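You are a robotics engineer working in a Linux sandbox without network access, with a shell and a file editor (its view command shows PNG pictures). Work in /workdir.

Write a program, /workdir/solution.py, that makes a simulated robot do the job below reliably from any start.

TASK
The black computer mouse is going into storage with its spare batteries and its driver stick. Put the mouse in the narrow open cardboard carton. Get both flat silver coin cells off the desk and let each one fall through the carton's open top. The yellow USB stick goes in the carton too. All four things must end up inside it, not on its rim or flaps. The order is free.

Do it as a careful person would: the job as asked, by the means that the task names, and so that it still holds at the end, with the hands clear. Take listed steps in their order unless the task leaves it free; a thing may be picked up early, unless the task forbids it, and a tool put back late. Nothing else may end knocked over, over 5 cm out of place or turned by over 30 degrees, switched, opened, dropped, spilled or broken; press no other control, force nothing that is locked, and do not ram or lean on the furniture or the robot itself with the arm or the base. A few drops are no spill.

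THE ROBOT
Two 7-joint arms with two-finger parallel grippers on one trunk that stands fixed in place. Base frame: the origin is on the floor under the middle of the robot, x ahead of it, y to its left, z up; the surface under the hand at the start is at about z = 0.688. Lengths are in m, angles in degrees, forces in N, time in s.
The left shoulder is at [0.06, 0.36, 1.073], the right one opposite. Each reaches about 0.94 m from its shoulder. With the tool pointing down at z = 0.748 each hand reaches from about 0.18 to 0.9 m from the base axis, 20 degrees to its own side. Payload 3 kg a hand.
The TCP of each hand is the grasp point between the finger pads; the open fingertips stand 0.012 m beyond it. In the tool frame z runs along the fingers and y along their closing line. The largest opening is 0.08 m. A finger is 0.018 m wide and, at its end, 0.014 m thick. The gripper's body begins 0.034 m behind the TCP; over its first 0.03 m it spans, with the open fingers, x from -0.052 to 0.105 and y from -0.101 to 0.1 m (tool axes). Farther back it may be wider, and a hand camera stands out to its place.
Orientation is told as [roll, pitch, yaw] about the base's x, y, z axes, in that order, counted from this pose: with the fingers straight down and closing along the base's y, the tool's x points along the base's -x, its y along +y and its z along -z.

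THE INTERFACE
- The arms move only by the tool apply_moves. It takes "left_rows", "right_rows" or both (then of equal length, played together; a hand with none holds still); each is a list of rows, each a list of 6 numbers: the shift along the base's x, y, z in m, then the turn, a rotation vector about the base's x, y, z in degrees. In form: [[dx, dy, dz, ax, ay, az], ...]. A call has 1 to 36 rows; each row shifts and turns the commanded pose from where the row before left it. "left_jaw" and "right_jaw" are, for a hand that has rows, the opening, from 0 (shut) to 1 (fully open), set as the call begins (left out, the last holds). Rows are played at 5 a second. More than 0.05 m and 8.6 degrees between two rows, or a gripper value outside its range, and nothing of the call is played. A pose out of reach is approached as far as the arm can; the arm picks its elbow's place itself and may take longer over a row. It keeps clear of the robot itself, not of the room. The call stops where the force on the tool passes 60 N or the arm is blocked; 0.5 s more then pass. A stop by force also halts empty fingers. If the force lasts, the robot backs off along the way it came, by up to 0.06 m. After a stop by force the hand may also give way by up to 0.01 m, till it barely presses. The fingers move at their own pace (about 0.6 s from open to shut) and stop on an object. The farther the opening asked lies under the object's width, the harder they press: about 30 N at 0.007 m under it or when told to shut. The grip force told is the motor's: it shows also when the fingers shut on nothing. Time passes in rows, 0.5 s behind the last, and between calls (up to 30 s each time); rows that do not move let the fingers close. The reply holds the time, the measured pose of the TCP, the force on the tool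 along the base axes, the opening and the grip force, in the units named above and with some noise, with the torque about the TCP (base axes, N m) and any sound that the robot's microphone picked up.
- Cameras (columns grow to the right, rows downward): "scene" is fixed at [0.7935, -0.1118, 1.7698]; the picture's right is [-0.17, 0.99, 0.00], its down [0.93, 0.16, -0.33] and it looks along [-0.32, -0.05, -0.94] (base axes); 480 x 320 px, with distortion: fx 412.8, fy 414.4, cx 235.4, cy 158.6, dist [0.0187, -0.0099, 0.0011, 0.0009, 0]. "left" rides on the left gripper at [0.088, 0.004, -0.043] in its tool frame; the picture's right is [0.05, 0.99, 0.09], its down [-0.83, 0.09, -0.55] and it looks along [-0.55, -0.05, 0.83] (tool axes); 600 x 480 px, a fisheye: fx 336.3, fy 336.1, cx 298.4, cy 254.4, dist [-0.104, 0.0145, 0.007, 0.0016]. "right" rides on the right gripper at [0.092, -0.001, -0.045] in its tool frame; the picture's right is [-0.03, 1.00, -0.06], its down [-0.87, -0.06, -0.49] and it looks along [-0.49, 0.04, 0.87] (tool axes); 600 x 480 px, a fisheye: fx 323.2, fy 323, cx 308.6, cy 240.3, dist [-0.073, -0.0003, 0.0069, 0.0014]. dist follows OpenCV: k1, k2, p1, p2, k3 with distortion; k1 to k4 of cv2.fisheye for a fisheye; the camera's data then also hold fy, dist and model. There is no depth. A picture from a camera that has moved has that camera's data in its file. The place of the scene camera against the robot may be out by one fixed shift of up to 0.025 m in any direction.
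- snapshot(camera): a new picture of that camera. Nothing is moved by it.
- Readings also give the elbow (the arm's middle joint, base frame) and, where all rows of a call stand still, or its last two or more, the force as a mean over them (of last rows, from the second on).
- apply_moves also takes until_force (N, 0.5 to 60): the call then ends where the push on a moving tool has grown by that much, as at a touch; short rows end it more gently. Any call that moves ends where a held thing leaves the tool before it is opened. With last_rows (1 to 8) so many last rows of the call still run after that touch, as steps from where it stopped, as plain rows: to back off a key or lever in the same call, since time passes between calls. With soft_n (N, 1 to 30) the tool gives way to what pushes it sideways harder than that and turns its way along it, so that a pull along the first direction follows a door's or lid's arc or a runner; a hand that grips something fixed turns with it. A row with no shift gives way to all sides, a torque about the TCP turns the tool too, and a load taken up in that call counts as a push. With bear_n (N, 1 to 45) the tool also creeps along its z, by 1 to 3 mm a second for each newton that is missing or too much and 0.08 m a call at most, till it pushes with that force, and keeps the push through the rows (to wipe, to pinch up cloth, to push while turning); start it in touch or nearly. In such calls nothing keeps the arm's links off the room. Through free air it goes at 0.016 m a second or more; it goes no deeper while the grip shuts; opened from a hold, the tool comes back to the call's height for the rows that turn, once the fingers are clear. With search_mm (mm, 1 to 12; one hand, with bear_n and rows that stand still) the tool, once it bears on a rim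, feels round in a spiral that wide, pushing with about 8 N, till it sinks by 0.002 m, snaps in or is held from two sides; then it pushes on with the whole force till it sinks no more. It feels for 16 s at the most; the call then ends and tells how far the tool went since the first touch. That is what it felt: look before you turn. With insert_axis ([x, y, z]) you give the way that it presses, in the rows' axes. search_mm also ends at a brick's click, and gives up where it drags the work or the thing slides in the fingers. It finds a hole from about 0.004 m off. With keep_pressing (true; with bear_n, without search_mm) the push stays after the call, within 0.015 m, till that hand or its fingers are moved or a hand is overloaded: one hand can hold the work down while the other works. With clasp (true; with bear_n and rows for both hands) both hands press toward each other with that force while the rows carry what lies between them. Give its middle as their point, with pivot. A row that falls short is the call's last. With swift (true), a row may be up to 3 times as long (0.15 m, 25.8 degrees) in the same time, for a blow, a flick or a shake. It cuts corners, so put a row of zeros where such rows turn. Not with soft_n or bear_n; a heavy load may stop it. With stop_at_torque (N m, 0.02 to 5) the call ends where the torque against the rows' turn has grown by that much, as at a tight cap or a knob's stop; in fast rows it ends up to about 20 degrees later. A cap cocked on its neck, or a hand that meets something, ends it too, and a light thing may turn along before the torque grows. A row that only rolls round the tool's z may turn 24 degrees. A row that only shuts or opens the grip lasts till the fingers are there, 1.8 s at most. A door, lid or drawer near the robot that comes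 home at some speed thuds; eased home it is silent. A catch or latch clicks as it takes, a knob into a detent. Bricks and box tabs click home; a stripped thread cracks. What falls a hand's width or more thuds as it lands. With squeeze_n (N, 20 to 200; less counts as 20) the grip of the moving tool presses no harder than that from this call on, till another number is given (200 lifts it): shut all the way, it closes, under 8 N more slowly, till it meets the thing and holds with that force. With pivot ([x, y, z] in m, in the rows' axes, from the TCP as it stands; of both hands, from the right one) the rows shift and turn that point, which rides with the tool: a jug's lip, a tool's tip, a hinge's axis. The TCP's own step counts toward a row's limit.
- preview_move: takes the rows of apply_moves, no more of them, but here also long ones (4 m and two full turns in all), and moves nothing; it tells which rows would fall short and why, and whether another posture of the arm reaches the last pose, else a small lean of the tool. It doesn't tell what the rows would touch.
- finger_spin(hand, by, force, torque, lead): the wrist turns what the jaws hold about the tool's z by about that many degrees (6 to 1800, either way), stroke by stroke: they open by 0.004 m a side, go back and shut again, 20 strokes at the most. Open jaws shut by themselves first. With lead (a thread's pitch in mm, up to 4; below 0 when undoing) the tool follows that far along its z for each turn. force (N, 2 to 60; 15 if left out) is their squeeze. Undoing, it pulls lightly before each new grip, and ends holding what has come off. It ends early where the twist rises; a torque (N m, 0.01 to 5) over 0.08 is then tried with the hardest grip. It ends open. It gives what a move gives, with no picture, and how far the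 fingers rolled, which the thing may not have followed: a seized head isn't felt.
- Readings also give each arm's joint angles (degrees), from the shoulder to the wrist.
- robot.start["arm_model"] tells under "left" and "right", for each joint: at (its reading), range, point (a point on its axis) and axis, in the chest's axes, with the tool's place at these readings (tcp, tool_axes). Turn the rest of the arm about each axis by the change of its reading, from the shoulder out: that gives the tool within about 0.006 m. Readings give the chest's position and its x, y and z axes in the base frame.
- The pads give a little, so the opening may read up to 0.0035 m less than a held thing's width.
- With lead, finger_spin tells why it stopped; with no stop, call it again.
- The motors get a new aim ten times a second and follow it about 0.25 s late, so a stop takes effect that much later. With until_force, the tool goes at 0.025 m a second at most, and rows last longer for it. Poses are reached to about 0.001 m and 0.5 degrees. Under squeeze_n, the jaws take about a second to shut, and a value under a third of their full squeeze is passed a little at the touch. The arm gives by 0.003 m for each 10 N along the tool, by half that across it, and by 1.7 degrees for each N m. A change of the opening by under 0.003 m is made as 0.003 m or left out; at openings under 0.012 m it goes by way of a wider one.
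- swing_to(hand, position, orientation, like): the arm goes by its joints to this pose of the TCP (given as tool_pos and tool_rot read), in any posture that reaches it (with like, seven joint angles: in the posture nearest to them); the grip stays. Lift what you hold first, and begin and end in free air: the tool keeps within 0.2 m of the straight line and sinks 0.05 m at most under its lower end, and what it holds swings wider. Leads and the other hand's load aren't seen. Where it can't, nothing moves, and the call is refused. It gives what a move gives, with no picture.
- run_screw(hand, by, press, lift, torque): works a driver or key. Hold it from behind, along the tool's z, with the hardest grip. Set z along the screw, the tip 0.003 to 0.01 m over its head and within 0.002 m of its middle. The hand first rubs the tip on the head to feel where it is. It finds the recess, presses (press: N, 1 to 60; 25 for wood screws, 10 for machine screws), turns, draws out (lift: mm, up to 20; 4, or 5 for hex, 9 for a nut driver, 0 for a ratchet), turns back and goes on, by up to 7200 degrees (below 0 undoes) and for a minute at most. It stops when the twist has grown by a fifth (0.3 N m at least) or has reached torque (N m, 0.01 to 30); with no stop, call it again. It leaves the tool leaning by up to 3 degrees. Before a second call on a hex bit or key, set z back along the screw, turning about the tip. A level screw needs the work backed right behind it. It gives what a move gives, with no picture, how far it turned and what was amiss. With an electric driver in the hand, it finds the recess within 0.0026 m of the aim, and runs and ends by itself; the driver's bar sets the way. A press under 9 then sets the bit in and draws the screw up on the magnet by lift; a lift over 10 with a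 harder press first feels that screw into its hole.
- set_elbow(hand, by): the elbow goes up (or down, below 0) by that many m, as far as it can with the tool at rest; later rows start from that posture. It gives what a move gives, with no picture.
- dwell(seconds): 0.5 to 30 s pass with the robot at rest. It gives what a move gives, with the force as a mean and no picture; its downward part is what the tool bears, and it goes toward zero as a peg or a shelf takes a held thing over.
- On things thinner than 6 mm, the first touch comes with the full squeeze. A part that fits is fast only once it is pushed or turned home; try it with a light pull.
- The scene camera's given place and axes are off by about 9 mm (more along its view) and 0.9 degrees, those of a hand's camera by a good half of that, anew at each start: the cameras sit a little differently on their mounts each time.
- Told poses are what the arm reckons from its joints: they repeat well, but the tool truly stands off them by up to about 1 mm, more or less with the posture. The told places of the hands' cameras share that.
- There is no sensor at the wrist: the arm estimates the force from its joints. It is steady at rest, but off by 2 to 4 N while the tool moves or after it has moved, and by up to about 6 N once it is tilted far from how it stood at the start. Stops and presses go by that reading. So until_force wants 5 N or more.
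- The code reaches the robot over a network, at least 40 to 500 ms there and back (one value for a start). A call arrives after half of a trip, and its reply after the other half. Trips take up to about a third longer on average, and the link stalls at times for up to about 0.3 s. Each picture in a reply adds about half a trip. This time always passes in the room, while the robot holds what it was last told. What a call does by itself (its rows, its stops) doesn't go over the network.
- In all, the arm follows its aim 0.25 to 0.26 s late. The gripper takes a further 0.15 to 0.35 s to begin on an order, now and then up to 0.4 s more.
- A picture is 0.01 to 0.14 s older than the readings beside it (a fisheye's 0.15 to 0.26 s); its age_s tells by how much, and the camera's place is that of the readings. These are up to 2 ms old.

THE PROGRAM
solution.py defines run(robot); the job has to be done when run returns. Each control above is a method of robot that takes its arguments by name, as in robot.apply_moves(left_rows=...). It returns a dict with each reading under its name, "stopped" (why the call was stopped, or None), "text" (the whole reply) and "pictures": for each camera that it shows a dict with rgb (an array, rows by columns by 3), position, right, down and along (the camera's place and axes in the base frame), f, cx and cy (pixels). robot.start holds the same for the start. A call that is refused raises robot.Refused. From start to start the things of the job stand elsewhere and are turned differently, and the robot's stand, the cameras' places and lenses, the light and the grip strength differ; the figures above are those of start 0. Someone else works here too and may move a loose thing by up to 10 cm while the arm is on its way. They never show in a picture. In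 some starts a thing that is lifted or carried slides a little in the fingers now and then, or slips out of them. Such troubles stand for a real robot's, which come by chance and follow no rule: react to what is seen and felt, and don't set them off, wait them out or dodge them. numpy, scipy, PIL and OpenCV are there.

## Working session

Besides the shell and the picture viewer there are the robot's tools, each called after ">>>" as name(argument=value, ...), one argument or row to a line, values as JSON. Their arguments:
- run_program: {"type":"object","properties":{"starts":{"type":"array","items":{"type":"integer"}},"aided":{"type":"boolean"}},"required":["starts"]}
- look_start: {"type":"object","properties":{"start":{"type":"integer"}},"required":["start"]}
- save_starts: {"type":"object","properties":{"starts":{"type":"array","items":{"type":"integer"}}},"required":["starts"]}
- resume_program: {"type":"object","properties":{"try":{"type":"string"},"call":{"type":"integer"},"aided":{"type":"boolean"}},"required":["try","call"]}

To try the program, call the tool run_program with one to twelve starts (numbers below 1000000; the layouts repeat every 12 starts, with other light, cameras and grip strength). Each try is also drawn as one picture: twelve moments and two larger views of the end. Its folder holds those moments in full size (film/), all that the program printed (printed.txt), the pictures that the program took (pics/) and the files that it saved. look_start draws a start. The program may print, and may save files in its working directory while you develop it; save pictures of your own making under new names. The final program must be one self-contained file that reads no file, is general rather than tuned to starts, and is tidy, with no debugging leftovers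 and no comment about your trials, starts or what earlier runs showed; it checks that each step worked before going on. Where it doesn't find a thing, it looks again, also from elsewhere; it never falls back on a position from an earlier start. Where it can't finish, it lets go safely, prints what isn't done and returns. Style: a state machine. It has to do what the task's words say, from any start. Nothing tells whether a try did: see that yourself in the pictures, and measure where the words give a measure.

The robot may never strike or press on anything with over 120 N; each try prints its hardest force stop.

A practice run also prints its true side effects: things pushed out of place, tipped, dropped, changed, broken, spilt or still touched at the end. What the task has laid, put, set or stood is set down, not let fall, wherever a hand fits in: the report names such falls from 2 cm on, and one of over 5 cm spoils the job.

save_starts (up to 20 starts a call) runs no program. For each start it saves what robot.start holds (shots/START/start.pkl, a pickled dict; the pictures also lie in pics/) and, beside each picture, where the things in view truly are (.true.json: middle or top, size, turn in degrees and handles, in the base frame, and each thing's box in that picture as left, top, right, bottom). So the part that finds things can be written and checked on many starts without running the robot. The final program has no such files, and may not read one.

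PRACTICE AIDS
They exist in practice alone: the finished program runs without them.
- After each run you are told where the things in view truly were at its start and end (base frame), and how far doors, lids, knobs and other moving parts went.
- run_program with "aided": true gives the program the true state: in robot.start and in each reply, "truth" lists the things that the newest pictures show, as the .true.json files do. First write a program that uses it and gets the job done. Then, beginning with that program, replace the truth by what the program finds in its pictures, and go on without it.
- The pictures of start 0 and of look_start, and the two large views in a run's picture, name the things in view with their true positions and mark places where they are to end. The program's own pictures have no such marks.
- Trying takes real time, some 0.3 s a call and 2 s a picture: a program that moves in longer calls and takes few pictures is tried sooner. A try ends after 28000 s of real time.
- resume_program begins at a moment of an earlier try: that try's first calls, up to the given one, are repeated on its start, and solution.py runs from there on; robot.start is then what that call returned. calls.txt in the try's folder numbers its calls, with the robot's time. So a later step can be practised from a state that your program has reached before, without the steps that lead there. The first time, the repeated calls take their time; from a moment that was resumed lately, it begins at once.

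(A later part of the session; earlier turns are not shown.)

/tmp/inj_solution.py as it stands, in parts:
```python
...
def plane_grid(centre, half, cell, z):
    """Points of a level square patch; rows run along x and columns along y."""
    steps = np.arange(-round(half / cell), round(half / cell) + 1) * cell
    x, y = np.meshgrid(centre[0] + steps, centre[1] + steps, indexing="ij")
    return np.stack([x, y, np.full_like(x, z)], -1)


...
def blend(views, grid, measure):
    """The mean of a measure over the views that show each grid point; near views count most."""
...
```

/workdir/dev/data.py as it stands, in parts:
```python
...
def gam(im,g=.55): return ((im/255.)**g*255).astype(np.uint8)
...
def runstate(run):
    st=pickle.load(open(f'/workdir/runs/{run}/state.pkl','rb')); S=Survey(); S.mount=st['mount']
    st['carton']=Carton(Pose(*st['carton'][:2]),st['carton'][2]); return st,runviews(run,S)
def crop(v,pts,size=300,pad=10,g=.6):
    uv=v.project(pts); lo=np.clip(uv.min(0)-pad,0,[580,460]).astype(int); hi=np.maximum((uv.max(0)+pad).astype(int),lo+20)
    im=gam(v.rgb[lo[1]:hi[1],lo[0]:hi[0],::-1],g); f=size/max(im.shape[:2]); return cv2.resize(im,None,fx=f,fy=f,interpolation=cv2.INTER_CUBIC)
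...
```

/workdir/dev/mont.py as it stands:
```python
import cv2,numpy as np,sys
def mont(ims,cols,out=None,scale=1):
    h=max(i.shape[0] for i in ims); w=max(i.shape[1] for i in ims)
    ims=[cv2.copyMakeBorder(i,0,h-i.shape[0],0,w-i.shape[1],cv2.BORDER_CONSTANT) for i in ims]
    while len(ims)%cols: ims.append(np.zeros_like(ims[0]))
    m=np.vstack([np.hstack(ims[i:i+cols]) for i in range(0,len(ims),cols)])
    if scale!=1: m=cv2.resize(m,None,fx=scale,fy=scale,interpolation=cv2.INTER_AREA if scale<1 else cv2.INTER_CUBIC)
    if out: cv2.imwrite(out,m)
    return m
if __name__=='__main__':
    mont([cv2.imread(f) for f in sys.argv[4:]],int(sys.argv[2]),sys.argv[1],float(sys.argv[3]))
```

>>> resume_program(
  try="022_start7",
  call=296,
  aided=true,
)

```text
start 7: the program ran to its end; ended at 499 s after 18 calls; force stops 0; side effects: none; picture: runs/023_start7/film.png
truly, at the start (base frame, m): mouse middle [0.599, -0.653, 0.797], turned -82.0 degrees; open game pad carton middle [0.867, -0.008, 0.883], turned -14.0 degrees; old coin cell middle [0.608, 0.098, 0.778], turned -44.0 degrees; coin cell middle [0.632, -0.012, 0.778], turned 10.0 degrees; usb stick middle [0.646, -0.072, 0.781], turned 2.0 degrees; front keyboard left alt key middle [0.566, -0.262, 0.804], slid to -0.0 (shut 0.0, open 0.004); front keyboard space key middle [0.575, -0.335, 0.805], slid to -0.0 (shut 0.0, open 0.004); front keyboard system key middle [0.563, -0.237, 0.804], slid to -0.0 (shut 0.0, open 0.004); front keyboard c key middle [0.589, -0.291, 0.804], slid to -0.0 (shut 0.0, open 0.004); front keyboard x key middle [0.587, -0.271, 0.804], slid to -0.0 (shut 0.0, open 0.004); front keyboard v key middle [0.592, -0.311, 0.804], slid to -0.0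 (shut 0.0, open 0.004); front keyboard z key middle [0.584, -0.252, 0.804], slid to -0.0 (shut 0.0, open 0.004); front keyboard b key middle [0.594, -0.33, 0.804], slid to -0.0 (shut 0.0, open 0.004); front keyboard left control key middle [0.559, -0.213, 0.804], slid to -0.0 (shut 0.0, open 0.004); front keyboard n key middle [0.596, -0.35, 0.804], slid to -0.0 (shut 0.0, open 0.004); front keyboard left shift key middle [0.58, -0.22, 0.804], slid to -0.0 (shut 0.0, open 0.004)
truly, at the end (base frame, m): mouse middle [0.623, -0.649, 0.797], turned -83.0 degrees; open game pad carton middle [0.867, -0.008, 0.883], turned -14.0 degrees; old coin cell middle [0.847, -0.017, 0.781], turned 177.0 degrees; coin cell middle [0.868, -0.009, 0.781], turned 101.0 degrees; usb stick middle [0.904, -0.013, 0.783], turned -131.0 degrees; microphone gain knob middle [0.524, -0.79, 1.013], turned to 0.0 degrees (shut 0.0, open 240.0); microphone middle [0.523, -0.785, 0.965], turned to -0.1 degrees (shut -20.0, open 30.0); microphone light button middle [0.49, -0.826, 0.962], slid to -0.0 (shut 0.0, open 0.002); microphone mute button middle [0.493, -0.842, 0.965], slid to -0.0 (shut 0.0, open 0.002); grey game pad right stick middle [0.753, -0.661, 0.831], turned to -0.0 degrees (shut -22.0, open 22.0); mouse left button middle [0.659, -0.628, 0.803], slid to -0.0 (shut 0.0, open 0.002); mouse right button middle [0.663, -0.66, 0.803], slid to -0.0 (shut 0.0, open 0.002); front keyboard right arrow key middle [0.601, -0.549, 0.804], slid to -0.0 (shut 0.0, open 0.004); grey game pad left stick middle [0.783, -0.603, 0.831], turned to 0.0 degrees (shut -22.0, open 22.0); front keyboard page down key middle [0.66, -0.541, 0.804], slid to -0.0 (shut 0.0, open 0.004); front keyboard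 down arrow key middle [0.599, -0.529, 0.804], slid to -0.0 (shut 0.0, open 0.004)
truly, parts that move: front keyboard left alt key slides from 0 (shut) to 4 (open) mm: -0 at the start, -0 to -0 on the way, -0 at the end; front keyboard space key slides from 0 (shut) to 4 (open) mm: -0 at the start, -0 to -0 on the way, -0 at the end; front keyboard system key slides from 0 (shut) to 4 (open) mm: -0 at the start, -0 to -0 on the way, -0 at the end; front keyboard c key slides from 0 (shut) to 4 (open) mm: -0 at the start, -0 to -0 on the way, -0 at the end; front keyboard x key slides from 0 (shut) to 4 (open) mm: -0 at the start, -0 to -0 on the way, -0 at the end; front keyboard v key slides from 0 (shut) to 4 (open) mm: -0 at the start, -0 to -0 on the way, -0 at the end; front keyboard z key slides from 0 (shut) to 4 (open) mm: -0 at the start, -0 to -0 on the way, -0 at the end; front keyboard b key slides from 0 (shut) to 4 (open) mm: -0 at the start, -0 to -0 on the way, -0 at the end
grip 484.3 0.0566 28.4  (array([-23.,  -2.,  -7.]), 0)
up 486.0 0.0566 28.4  (array([-24.,  -2.,  -7.]), 1)
up 487.8 0.0566 27.5  (array([-23.,  -2.,  -6.]), 1)
up 489.6 0.0566 28.2  (array([-24.,  -3.,  -7.]), 1)
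up 491.3 0.0467 0.0 stopped in row 5 (right hand): the held thing left (array([   2.,    0., -126.]), 0)
up 493.1 0.0 21.8  (array([   3.,   -0., -175.]), 0)
up 494.8 0.0 22.2  (array([   3.,    0., -226.]), 0)
up 496.6 0.0 21.9  (array([   2.,    0., -276.]), 0)
up 498.3 0.0 22.5  (array([   3.,    1., -325.]), 0)
```

```bash
cd /workdir/dev; cat > t16.py <<'E'
from data import *
ims=[]
for run,a,b in (('022_start7',357,376),('022_start28',387,409)):
    st,V=runstate(run); c=st['carton']; W=[v for v in V if a<v.r['n']<=b]; t=[v.T['mouse'] for v in W if 'mouse' in v.T][-1]; p=np.array(t['centre'])
    g=plane_grid(p,.2,.001,st['desk']); im=gam(np.clip(blend(W[1:2],g,lambda x:x)*200,0,255)[:,:,::-1]).copy()
    for pts,col in ((st['clutter'],(0,255,0)),(st['tall'],None),(c.points,(255,0,0))):
        for q in pts[np.argsort(-pts[:,2])]:
            h=(q[2]-st['desk'])/.3; cv2.circle(im,tuple(((q-g[0,0])[1::-1]*1e3).astype(int)),1,col or (0,int(255*h),255),-1)
    ims+=[im[::-1,::-1],crop(W[2],p+.17*np.array([(1,1,0),(-1,-1,0),(1,-1,0),(-1,1,0),(0,-.6,1.3)]),400,0,.7)]
mont(ims[:3],3,'/tmp/a.png',.9)
E
python3 t16.py
```

```text
(no output)
```

View /tmp/a.png

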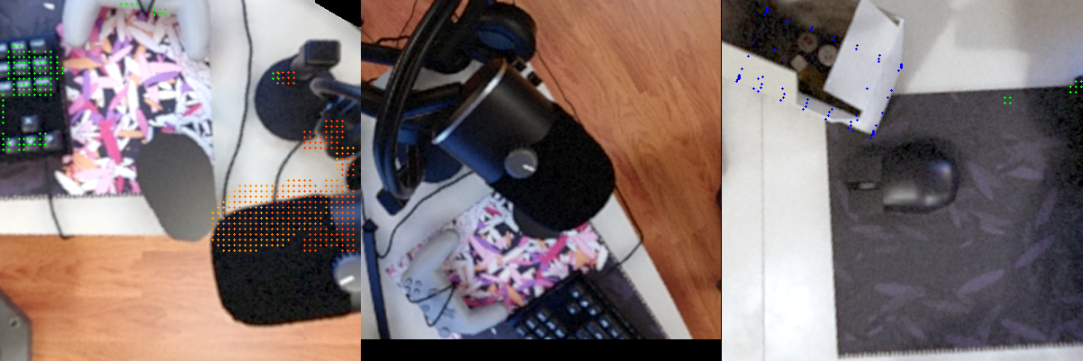

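```bash
cd /workdir && wc -l dev/src/*.py && cat dev/src/00_head.py dev/src/05_body.py dev/src/10_camera.py
```

```text
    86 dev/src/00_head.py
   134 dev/src/05_body.py
   205 dev/src/10_camera.py
   289 dev/src/20_carton.py
   249 dev/src/28_find.py
   277 dev/src/30_room.py
   149 dev/src/40_hand.py
   286 dev/src/45_place.py
   332 dev/src/50_job.py
  2007 total
"""Packs the mouse, both coin cells and the USB stick into the open carton."""
import copy
import itertools
from collections import Counter, namedtuple
from enum import Enum, auto
from functools import cached_property

import cv2
import numpy as np
from scipy import ndimage, sparse
from scipy.optimize import least_squares, minimize
from scipy.sparse.csgraph import connected_components
from scipy.spatial import ConvexHull, cKDTree
from scipy.spatial.transform import Rotation

HANDS = ("left", "right")
X, Y, Z = np.eye(3)
TOOL_DOWN = np.diag([-1.0, 1.0, -1.0])


# ---------------------------------------------------------------- geometry

def unit(v):
    v = np.asarray(v, float)
    return v / (np.linalg.norm(v, axis=-1, keepdims=True) + 1e-12)


def turn(axis, degrees):
    return Rotation.from_rotvec(unit(axis) * degrees, degrees=True).as_matrix()


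def heading(v):
    return float(np.degrees(np.arctan2(v[1], v[0])))


def level(degrees):
    """The level unit vector with this heading."""
    return np.array([np.cos(np.radians(degrees)), np.sin(np.radians(degrees)), 0.0])


def wrap(degrees, period=360.0):
    return (degrees + period / 2) % period - period / 2


def gap(a, b):
    """Distance between two places, seen from above."""
    return float(np.hypot(a[0] - b[0], a[1] - b[1]))


class Pose:
    """A rigid frame: the columns of R are its axes, p is its origin."""

    def __init__(self, p=(0, 0, 0), R=None):
        self.p = np.array(p, float)
        self.R = np.eye(3) if R is None else np.array(R, float)

    def __matmul__(self, other):
        return Pose(self.p + self.R @ other.p, self.R @ other.R)

    def inverse(self):
        return Pose(-self.p @ self.R, self.R.T)

    def out(self, points):
        return np.asarray(points, float) @ self.R.T + self.p

    def into(self, points):
        return (np.asarray(points, float) - self.p) @ self.R

    def shifted(self, d):
        return Pose(self.p + d, self.R)

    def at_height(self, z):
        return Pose([self.p[0], self.p[1], z], self.R)

    def nudged(self, step):
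        """Moved by a shift and a rotation vector (radians), both in its own axes."""
        return self @ Pose(step[:3], Rotation.from_rotvec(step[3:6]).as_matrix())

    def step_to(self, other):
        """Shift and rotation vector (degrees) in base axes that lead to the other pose."""
        return np.r_[other.p - self.p, Rotation.from_matrix(other.R @ self.R.T).as_rotvec(degrees=True)]

    def stepped(self, step):
        return Pose(self.p + step[:3], Rotation.from_rotvec(step[3:], degrees=True).as_matrix() @ self.R)


# ---------------------------------------------------------------- the robot's shape

MAX_OPENING = 0.08
TIP = 0.0124            # fingertips beyond the TCP
PAD_HALF = 0.009        # half the width of a finger
FINGER_BOXES = 6
VISIBLE_BOXES = 7       # fingers and palm: the boxes that the hand's own camera can see


def hand_boxes(opening, lens):
    """The hand as boxes (low corner, high corner) in the tool frame, with its camera's lens at that place."""
    inner = opening / 2
    boxes = []
    for half_x, y0, y1, z0, z1 in ((PAD_HALF, 0.0, 0.015, -0.007, TIP), (0.0105, 0.002, 0.021, -0.016, -0.007),
                                   (0.0105, 0.006, 0.0265, -0.036, -0.016)):
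        boxes.append(([-half_x, inner + y0, z0], [half_x, inner + y1, z1]))
        boxes.append(([-half_x, -inner - y1, z0], [half_x, -inner - y0, z1]))
    boxes += [([-0.022, -0.102, -0.09], [0.022, 0.102, -0.034]),       # palm
              ([-0.034, -0.104, -0.145], [0.034, 0.104, -0.09]),       # back of the hand
              ([-0.053, -0.019, -0.087], [-0.022, 0.019, -0.043]),     # block opposite the camera
              ([0.022, -0.014, -0.1], [0.062, 0.014, -0.074]),         # the camera's bracket and its housing
              ([0.062, -0.014, -0.09], [0.09, 0.014, -0.06]),
              (lens + [-0.016, -0.02, -0.035], lens + [0.003, 0.02, 0.0]),
              (lens + [0.003, -0.02, -0.035], lens + [0.025, 0.02, -0.013])]
    return np.array(boxes)


def box_corners(low, high):
    return np.array(list(itertools.product(*zip(low, high))))


def lattice(low, high, spacing):
    """Points all through a box."""
    axes = [np.linspace(a, b, 2 + int((b - a) / spacing)) for a, b in zip(low, high)]
    return np.array(list(itertools.product(*axes)))


def box_edges(low, high):
    """Points along the four edges of a box that run in x."""
    corners = box_corners(low, high)
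    return np.linspace(corners[:4], corners[4:], 9).reshape(-1, 3)


def box_faces(low, high):
    """The outlines of a box's six faces, finely enough divided for a fisheye."""
    corners = box_corners(low, high)
    t = np.linspace(0, 1, 12, endpoint=False)[None, :, None]
    for face in ((0, 1, 3, 2), (4, 5, 7, 6), (0, 1, 5, 4), (2, 3, 7, 6), (0, 2, 6, 4), (1, 3, 7, 5)):
        a = corners[list(face)]
        yield (a[:, None] * (1 - t) + np.roll(a, -1, 0)[:, None] * t).reshape(-1, 3)


class Kinematics:
    """The model of one arm. Postures are rows of seven joint angles in degrees."""

    SEED = np.array([0.0, 25.0, 0.0, 100.0, 0.0, 60.0, 0.0])

    def __init__(self, model, chest):
        self.at, self.range = np.array(model["at"], float), np.array(model["range"], float)
        self.points, self.axes = chest.out(model["point"]), unit(model["axis"]) @ chest.R.T
        self.tool = chest @ Pose(model["tcp"], Rotation.from_matrix(np.transpose(model["tool_axes"])).as_matrix())
        self.shoulder = self.points[0]

    def chain(self, postures):
        """For each posture: the joints' places and axes, and the tool's place and axes."""
        R, shift = np.tile(np.eye(3), (len(postures), 1, 1)), np.zeros((len(postures), 3))
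        points, axes = [], []
        for point, axis, change in zip(self.points, self.axes, (postures - self.at).T):
            points.append(R @ point + shift)
            axes.append(R @ axis)
            R = R @ Rotation.from_rotvec(np.outer(change, axis), degrees=True).as_matrix()
            shift = points[-1] - R @ point
        return np.stack(points, 1), np.stack(axes, 1), R @ self.tool.p + shift, R @ self.tool.R

    def poses(self, postures):
        return [Pose(p, R) for p, R in zip(*self.chain(postures)[2:])]

    def solve(self, poses, swivels):
        """Postures that reach the poses with the elbow's axis tilted by the swivels (degrees).

        Also gives by how many degrees each keeps off the joint limits; below zero it fails."""
        p, R = np.array([pose.p for pose in poses]), np.array([pose.R for pose in poses])
        q = np.tile(self.SEED, (len(p), 1))
        q[:, 0] = np.degrees(np.arctan2(*(p - self.shoulder).T[1::-1])) * np.sign(self.axes[0, 2])
        _, axes, _, now = self.chain(q)
        q[:, 6] = (Rotation.from_matrix(R @ now.transpose(0, 2, 1)).as_rotvec(degrees=True) * axes[:, 6]).sum(1)
        for _ in range(22):
            points, axes, tcp, now = self.chain(q)
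            error = np.c_[3 * (p - tcp), Rotation.from_matrix(R @ now.transpose(0, 2, 1)).as_rotvec(),
                          np.sin(np.radians(swivels)) - axes[:, 3, 2]]
            tilt = np.cross(axes, axes[:, 3:4])[..., 2:] * (np.arange(7) < 3)[:, None]
            J = np.concatenate([3 * np.cross(axes, tcp[:, None] - points), axes, tilt], 2)
            step = np.linalg.solve(J @ J.transpose(0, 2, 1) + 1e-3 * np.eye(7), J @ error[..., None])[..., 0]
            q += np.degrees(step) / np.maximum(1, np.abs(step).max(1, keepdims=True) / 0.4)
            q[:, :6] = np.clip(q[:, :6], *self.range[:6].T)
        middle = self.range[6].mean()
        q[:, 6] = middle + wrap(q[:, 6] - middle)
        room = np.minimum(q - self.range[:, 0], self.range[:, 1] - q).min(1)
        return q, np.where(np.abs(error[:, :6]).max(1) < 0.002, room, -1.0)

    def ways(self, start, end):
        """Chains of postures from one to another: with the tool on a line, twisting either way, and by joints."""
        _, axes, p, R = self.chain(np.array([start, end]))
        swivels = np.degrees(np.arcsin(axes[:, 3, 2]))
        hinge = np.cross(*R[:, :, 2])
        tilt = np.degrees(np.arctan2(np.linalg.norm(hinge), np.dot(*R[:, :, 2])))
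        least = heading(R[1, :, 0] @ turn(hinge, tilt) @ R[0])
        for twist in (least, least - np.copysign(360, least)):
            count = 2 + int(max(np.linalg.norm(p[1] - p[0]) / 0.3, tilt / 45, abs(twist) / 60, np.ptp(swivels) / 30))
            poses = [Pose(p[0] + share * (p[1] - p[0]), turn(hinge, share * tilt) @ R[0] @ turn(Z, share * twist))
                     for share in np.linspace(0, 1, count)]
            postures, spare = self.solve(poses, np.linspace(*swivels, count))
            postures[[0, -1]] = start, end
            if spare[1:-1].min(initial=1) > 0 and np.abs(np.diff(postures[:, 3:], axis=0)).max() < 100:
                yield postures
        yield np.linspace(start, end, 2 + int(np.abs(end - start).max() / 60))

    def links(self, postures):
        """The arm from the elbow to the flange as balls: their centres for each posture, and their radii."""
        points, axes, tcp, R = self.chain(postures)
        elbow, wrist, back = points[:, 3], points[:, 4], -R[:, :, 2]
        forearm = axes[:, 4] * np.sign(self.axes[4] @ (self.points[4] - self.points[3]))
        side = -axes[:, 5]
        centres, radii = [], []
        for a, b, radius, count in ((tcp + 0.14 * back, tcp + 0.235 * back, 0.048, 4),
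                                    (wrist, wrist + 0.085 * side, 0.052, 3),
                                    (wrist + 0.1 * side, wrist - 0.17 * forearm + 0.075 * side, 0.037, 6),
                                    (wrist - 0.2 * forearm, wrist - 0.33 * forearm, 0.066, 4),
                                    (elbow - 0.05 * axes[:, 3], elbow + 0.05 * axes[:, 3], 0.07, 2)):
            centres += list(np.linspace(a, b, count))
            radii += [radius] * count
        return np.stack(centres, 1), np.array(radii)


# ---------------------------------------------------------------- cameras

def bilinear(image, uv):
    """Values of an image at pixel places of any shape (..., 2); zero outside."""
    flat = np.asarray(uv, np.float32).reshape(-1, 2)
    rows = max(1, -(-len(flat) // 1024))
    grid = np.zeros((rows * 1024, 2), np.float32)
    grid[:len(flat)] = flat
    values = cv2.remap(image, grid.reshape(rows, 1024, 2), None, cv2.INTER_LINEAR)
    return values.reshape((-1,) + image.shape[2:])[:len(flat)].reshape(np.shape(uv)[:-1] + image.shape[2:])


def plane_grid(centre, half, cell, z):
    """Points of a level square patch; rows run along x and columns along y."""
    steps = np.arange(-round(half / cell), round(half / cell) + 1) * cell
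    x, y = np.meshgrid(centre[0] + steps, centre[1] + steps, indexing="ij")
    return np.stack([x, y, np.full_like(x, z)], -1)


class View:
    """One fisheye picture from a hand camera, with its told and its corrected pose."""

    def __init__(self, hand, picture, tool, opening):
        self.hand, self.tool, self.opening = hand, tool, opening
        self.rgb = np.ascontiguousarray(picture["rgb"], np.uint8)
        u, _, vt = np.linalg.svd(np.array([picture["right"], picture["down"], picture["along"]], float).T)
        self.told = self.pose = Pose(picture["position"], u @ vt)
        self.focal = np.array([picture["f"], picture.get("fy", picture["f"])], float)
        self.centre = np.array([picture["cx"], picture["cy"]], float)
        self.dist = np.r_[np.array(picture.get("dist", []), float), np.zeros(5)]
        self.fisheye = picture.get("model") == "fisheye"
        self.lit = self._image_circle()
        self.features = None
        self.set_pose(self.told)
        self.white = self._white()

    def _white(self):
        """The colour of the light, plain surfaces in the picture."""
        pixels = self.rgb[::4, ::4][self.lit[::4, ::4]].astype(np.float32)
        palest = np.argsort(pixels.min(1))
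        return np.median(pixels[palest[int(0.8 * len(pixels)):int(0.95 * len(pixels))]], 0) + 1

    @cached_property
    def lifted(self):
        """The picture with its darkest parts smoothed and spread, so that black shows against nearly black."""
        grey = cv2.GaussianBlur(self.rgb.mean(2, dtype=np.float32), (0, 0), 1.2)[..., None]
        return grey + np.clip((grey - 8) / 24, 0, 1) * (self.rgb - grey) + 25 * (1 - np.exp(-grey / 8))

    def _image_circle(self):
        rows, cols = np.indices(self.rgb.shape[:2])
        radius = np.hypot(cols - self.centre[0], rows - self.centre[1]).astype(int)
        bright = cv2.blur(self.rgb, (3, 3)).max(axis=2) > 25
        share = np.bincount(radius.ravel(), bright.ravel()) / np.maximum(np.bincount(radius.ravel()), 1)
        return radius < np.max(np.flatnonzero(share > 0.05), initial=250) - 5

    def set_pose(self, pose):
        """Takes a corrected pose and masks out the camera's own hand."""
        self.pose = pose
        own = np.zeros(self.rgb.shape[:2], np.uint8)
        for low, high in hand_boxes(self.opening, self.tool.into(pose.p))[:VISIBLE_BOXES]:
            for face in box_faces(low - 0.002, high + 0.002):
                cv2.fillPoly(own, [np.round(self.project(self.tool.out(face))).astype(np.int32)], 1)
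        self.valid = (self.lit & (own == 0)).astype(np.float32)
        self.valid[[0, 1, -2, -1], :] = self.valid[:, [0, 1, -2, -1]] = 0

    def without(self, points):
        """A copy that is blind where the hull of these points stands in the way."""
        masked = copy.copy(self)
        hull = cv2.convexHull(np.round(self.project(points)).astype(np.int32))
        masked.valid = cv2.polylines(cv2.fillConvexPoly(self.valid.copy(), hull, 0), [hull], True, 0, 2)
        return masked

    def _radius(self, angle):
        if self.fisheye:
            return angle * np.polyval(np.r_[self.dist[3::-1], 1], np.minimum(angle, 1.35) ** 2)
        tangent = np.tan(np.minimum(angle, 1.4))
        return tangent * np.polyval(np.r_[self.dist[[4, 1, 0]], 1], np.minimum(tangent, 1.3) ** 2)

    def project(self, points):
        q = self.pose.into(points)
        off_axis = np.hypot(q[..., 0], q[..., 1]) + 1e-12
        scale = self._radius(np.arctan2(off_axis, q[..., 2])) / off_axis
        return q[..., :2] * scale[..., None] * self.focal + self.centre

    def sees(self, points):
        return bilinear(self.valid, self.project(points)) > 0.99

    def colours(self, points):
        """The colours at these places and whether the picture shows them."""
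        uv = self.project(points)
        return bilinear(self.rgb, uv), bilinear(self.valid, uv) > 0.99

    def find_features(self, z):
        """Upright SIFT features of the picture as it would look from straight above."""
        drop = self.pose.p[2] - z
        cell = drop / 330
        grid = plane_grid(self.pose.p + 0.6 * drop * self.pose.R[:, 2], 1.2 * drop, cell, z)
        rgb, seen = self.colours(grid)
        grey = (255 * (cv2.cvtColor(rgb, cv2.COLOR_RGB2GRAY) / 255) ** 0.7).astype(np.uint8)
        sift = cv2.SIFT_create(2000, contrastThreshold=0.015)
        found = sift.detect(grey, cv2.erode(seen.astype(np.uint8), np.ones((15, 15), np.uint8)))
        upright = [cv2.KeyPoint(x, y, size, 0, 0, octave) for (x, y), size, octave
                   in sorted({(k.pt, k.size, k.octave) for k in found if k.size < 14})]
        if len(upright) < 10:
            return
        upright, descriptors = sift.compute(grey, upright)
        places = grid[0, 0] + cell * np.array([[k.pt[1] - 0.25, k.pt[0] - 0.25, 0] for k in upright])
        self.features = (unit(self.pose.into(places)), descriptors)


class Survey:
    """Matches features between views to find the cameras' mounting errors and a point cloud."""

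    MOUNT_SIGMA = np.array([0.005] * 3 + [0.009] * 3)
    VIEW_SIGMA = np.array([0.0003] * 3 + [0.0005] * 3)

    def __init__(self):
        self.views, self.matches = [], []
        self.mount = {hand: np.zeros(6) for hand in HANDS}
        self.cloud = np.zeros((0, 3))

    def correct(self, view):
        view.set_pose(view.told.nudged(self.mount[view.hand]))
        return view

    def add(self, view, z):
        view.find_features(z)
        if view.features is None:
            return
        for i, other in enumerate(self.views):
            pairs = self._match(other, view)
            if len(pairs) >= 8:
                self.matches.append((i, len(self.views), pairs))
        self.views.append(view)

    @staticmethod
    def _match(a, b):
        base = b.pose.p - a.pose.p
        if np.linalg.norm(base) < 0.02:
            return []
        da, db = (np.sqrt(v.features[1] / (v.features[1].sum(1, keepdims=True) + 1)) for v in (a, b))
        distance = np.sqrt(np.maximum(2 - 2 * da @ db.T, 0))
        i, j = np.arange(len(da)), distance.argmin(1)
        good = (distance[i, j] < 0.8 * np.partition(distance, 1, axis=1)[:, 1]) & (distance.argmin(0)[j] == i)
        ray_a, ray_b = a.features[0] @ a.pose.R.T, b.features[0][j] @ b.pose.R.T
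        good &= np.abs((unit(np.cross(base, ray_a)) * ray_b).sum(1)) < 0.09
        return np.c_[i, j][good]

    def _tracks(self):
        """For each observation of a matched feature: its track, its view and its ray."""
        first = np.cumsum([0] + [len(v.features[0]) for v in self.views])
        links = np.vstack([pairs + [first[i], first[j]] for i, j, pairs in self.matches])
        graph = sparse.coo_matrix((np.ones(len(links)), links.T), shape=(first[-1],) * 2)
        track = connected_components(graph, directed=False)[1]
        view = np.repeat(np.arange(len(self.views)), np.diff(first))
        size = np.bincount(track)
        distinct = np.bincount(np.unique(np.c_[track, view], axis=0)[:, 0])
        keep = ((size > 1) & (size == distinct))[track]
        rays = np.vstack([v.features[0] for v in self.views])
        return np.unique(track[keep], return_inverse=True)[1], view[keep], rays[keep]

    def adjust(self):
        """Robust bundle adjustment of both mounts and of a small error for each view."""
        if not self.matches:
            return
        track, view, local = self._tracks()
        count, n = len(self.views), len(track)
        owner = np.eye(2)[[HANDS.index(v.hand) for v in self.views]]
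        spread = np.kron(np.c_[owner, np.eye(count)], np.eye(6))
        prior = 1 / np.r_[np.tile(self.MOUNT_SIGMA, 2), np.tile(self.VIEW_SIGMA, count)] ** 2
        state = np.r_[self.mount["left"], self.mount["right"], np.zeros(6 * count)]
        gather = sparse.csr_matrix((np.ones(n), (track, np.arange(n))))
        weight = np.ones(n)
        for tolerance in (12, 8, 5, 3, 2, 1.2, 0.8, 0.8, 0.8):
            poses = [v.told.nudged(e) for v, e in zip(self.views, (spread @ state).reshape(-1, 6))]
            R, p = np.array([q.R for q in poses])[view], np.array([q.p for q in poses])[view]
            ray = np.einsum("nij,nj->ni", R, local)
            across = np.eye(3) - ray[:, :, None] * ray[:, None, :]
            for _ in range(2):
                block = across * weight[:, None, None]
                inverse = np.linalg.inv((gather @ block.reshape(n, 9)).reshape(-1, 3, 3) + 1e-9 * np.eye(3))
                points = np.einsum("nij,nj->ni", inverse, gather @ np.einsum("nij,nj->ni", block, p))
                depth = ((points[track] - p) * ray).sum(1)
                miss = np.einsum("nij,nj->ni", across, points[track] - p)
                pixels_per_m = 330 / np.clip(depth, 0.08, 3)
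                error = np.where((depth > 0.08) & (depth < 3), np.linalg.norm(miss, axis=1) * pixels_per_m, 100)
                used, weight = weight, pixels_per_m ** 2 / (1 + (error / tolerance) ** 2) ** 2
            root = np.sqrt(used)[:, None, None]
            spin = np.cross(ray[:, :, None], R, axis=1) * depth[:, None, None]
            by_view = sparse.bsr_matrix((np.concatenate([-across @ R, spin], 2) * root, view, np.arange(n + 1)),
                                        shape=(3 * n, 6 * count))
            by_point = sparse.bsr_matrix((across * root, track, np.arange(n + 1)))
            mixed = by_point.T @ by_view
            inverse = sparse.bsr_matrix((inverse, np.arange(len(points)), np.arange(len(points) + 1)))
            reduced = (by_view.T @ by_view).toarray() - (mixed.T @ inverse @ mixed).toarray()
            slope = spread.T @ (by_view.T @ (miss * root[:, 0]).ravel()) + prior * state
            state -= np.linalg.solve(spread.T @ reduced @ spread + np.diag(prior), slope)
        self.mount = {"left": state[:6], "right": state[6:12]}
        for v, e in zip(self.views, (spread @ state).reshape(-1, 6)):
            v.set_pose(v.told.nudged(e))
        seen = gather @ np.ones(n)
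        parallax = 1 - np.linalg.norm(gather @ ray, axis=1) / seen
        self.cloud = points[(seen >= 3) & (gather @ (error > 1.0) == 0) & (parallax > 0.004)]
```

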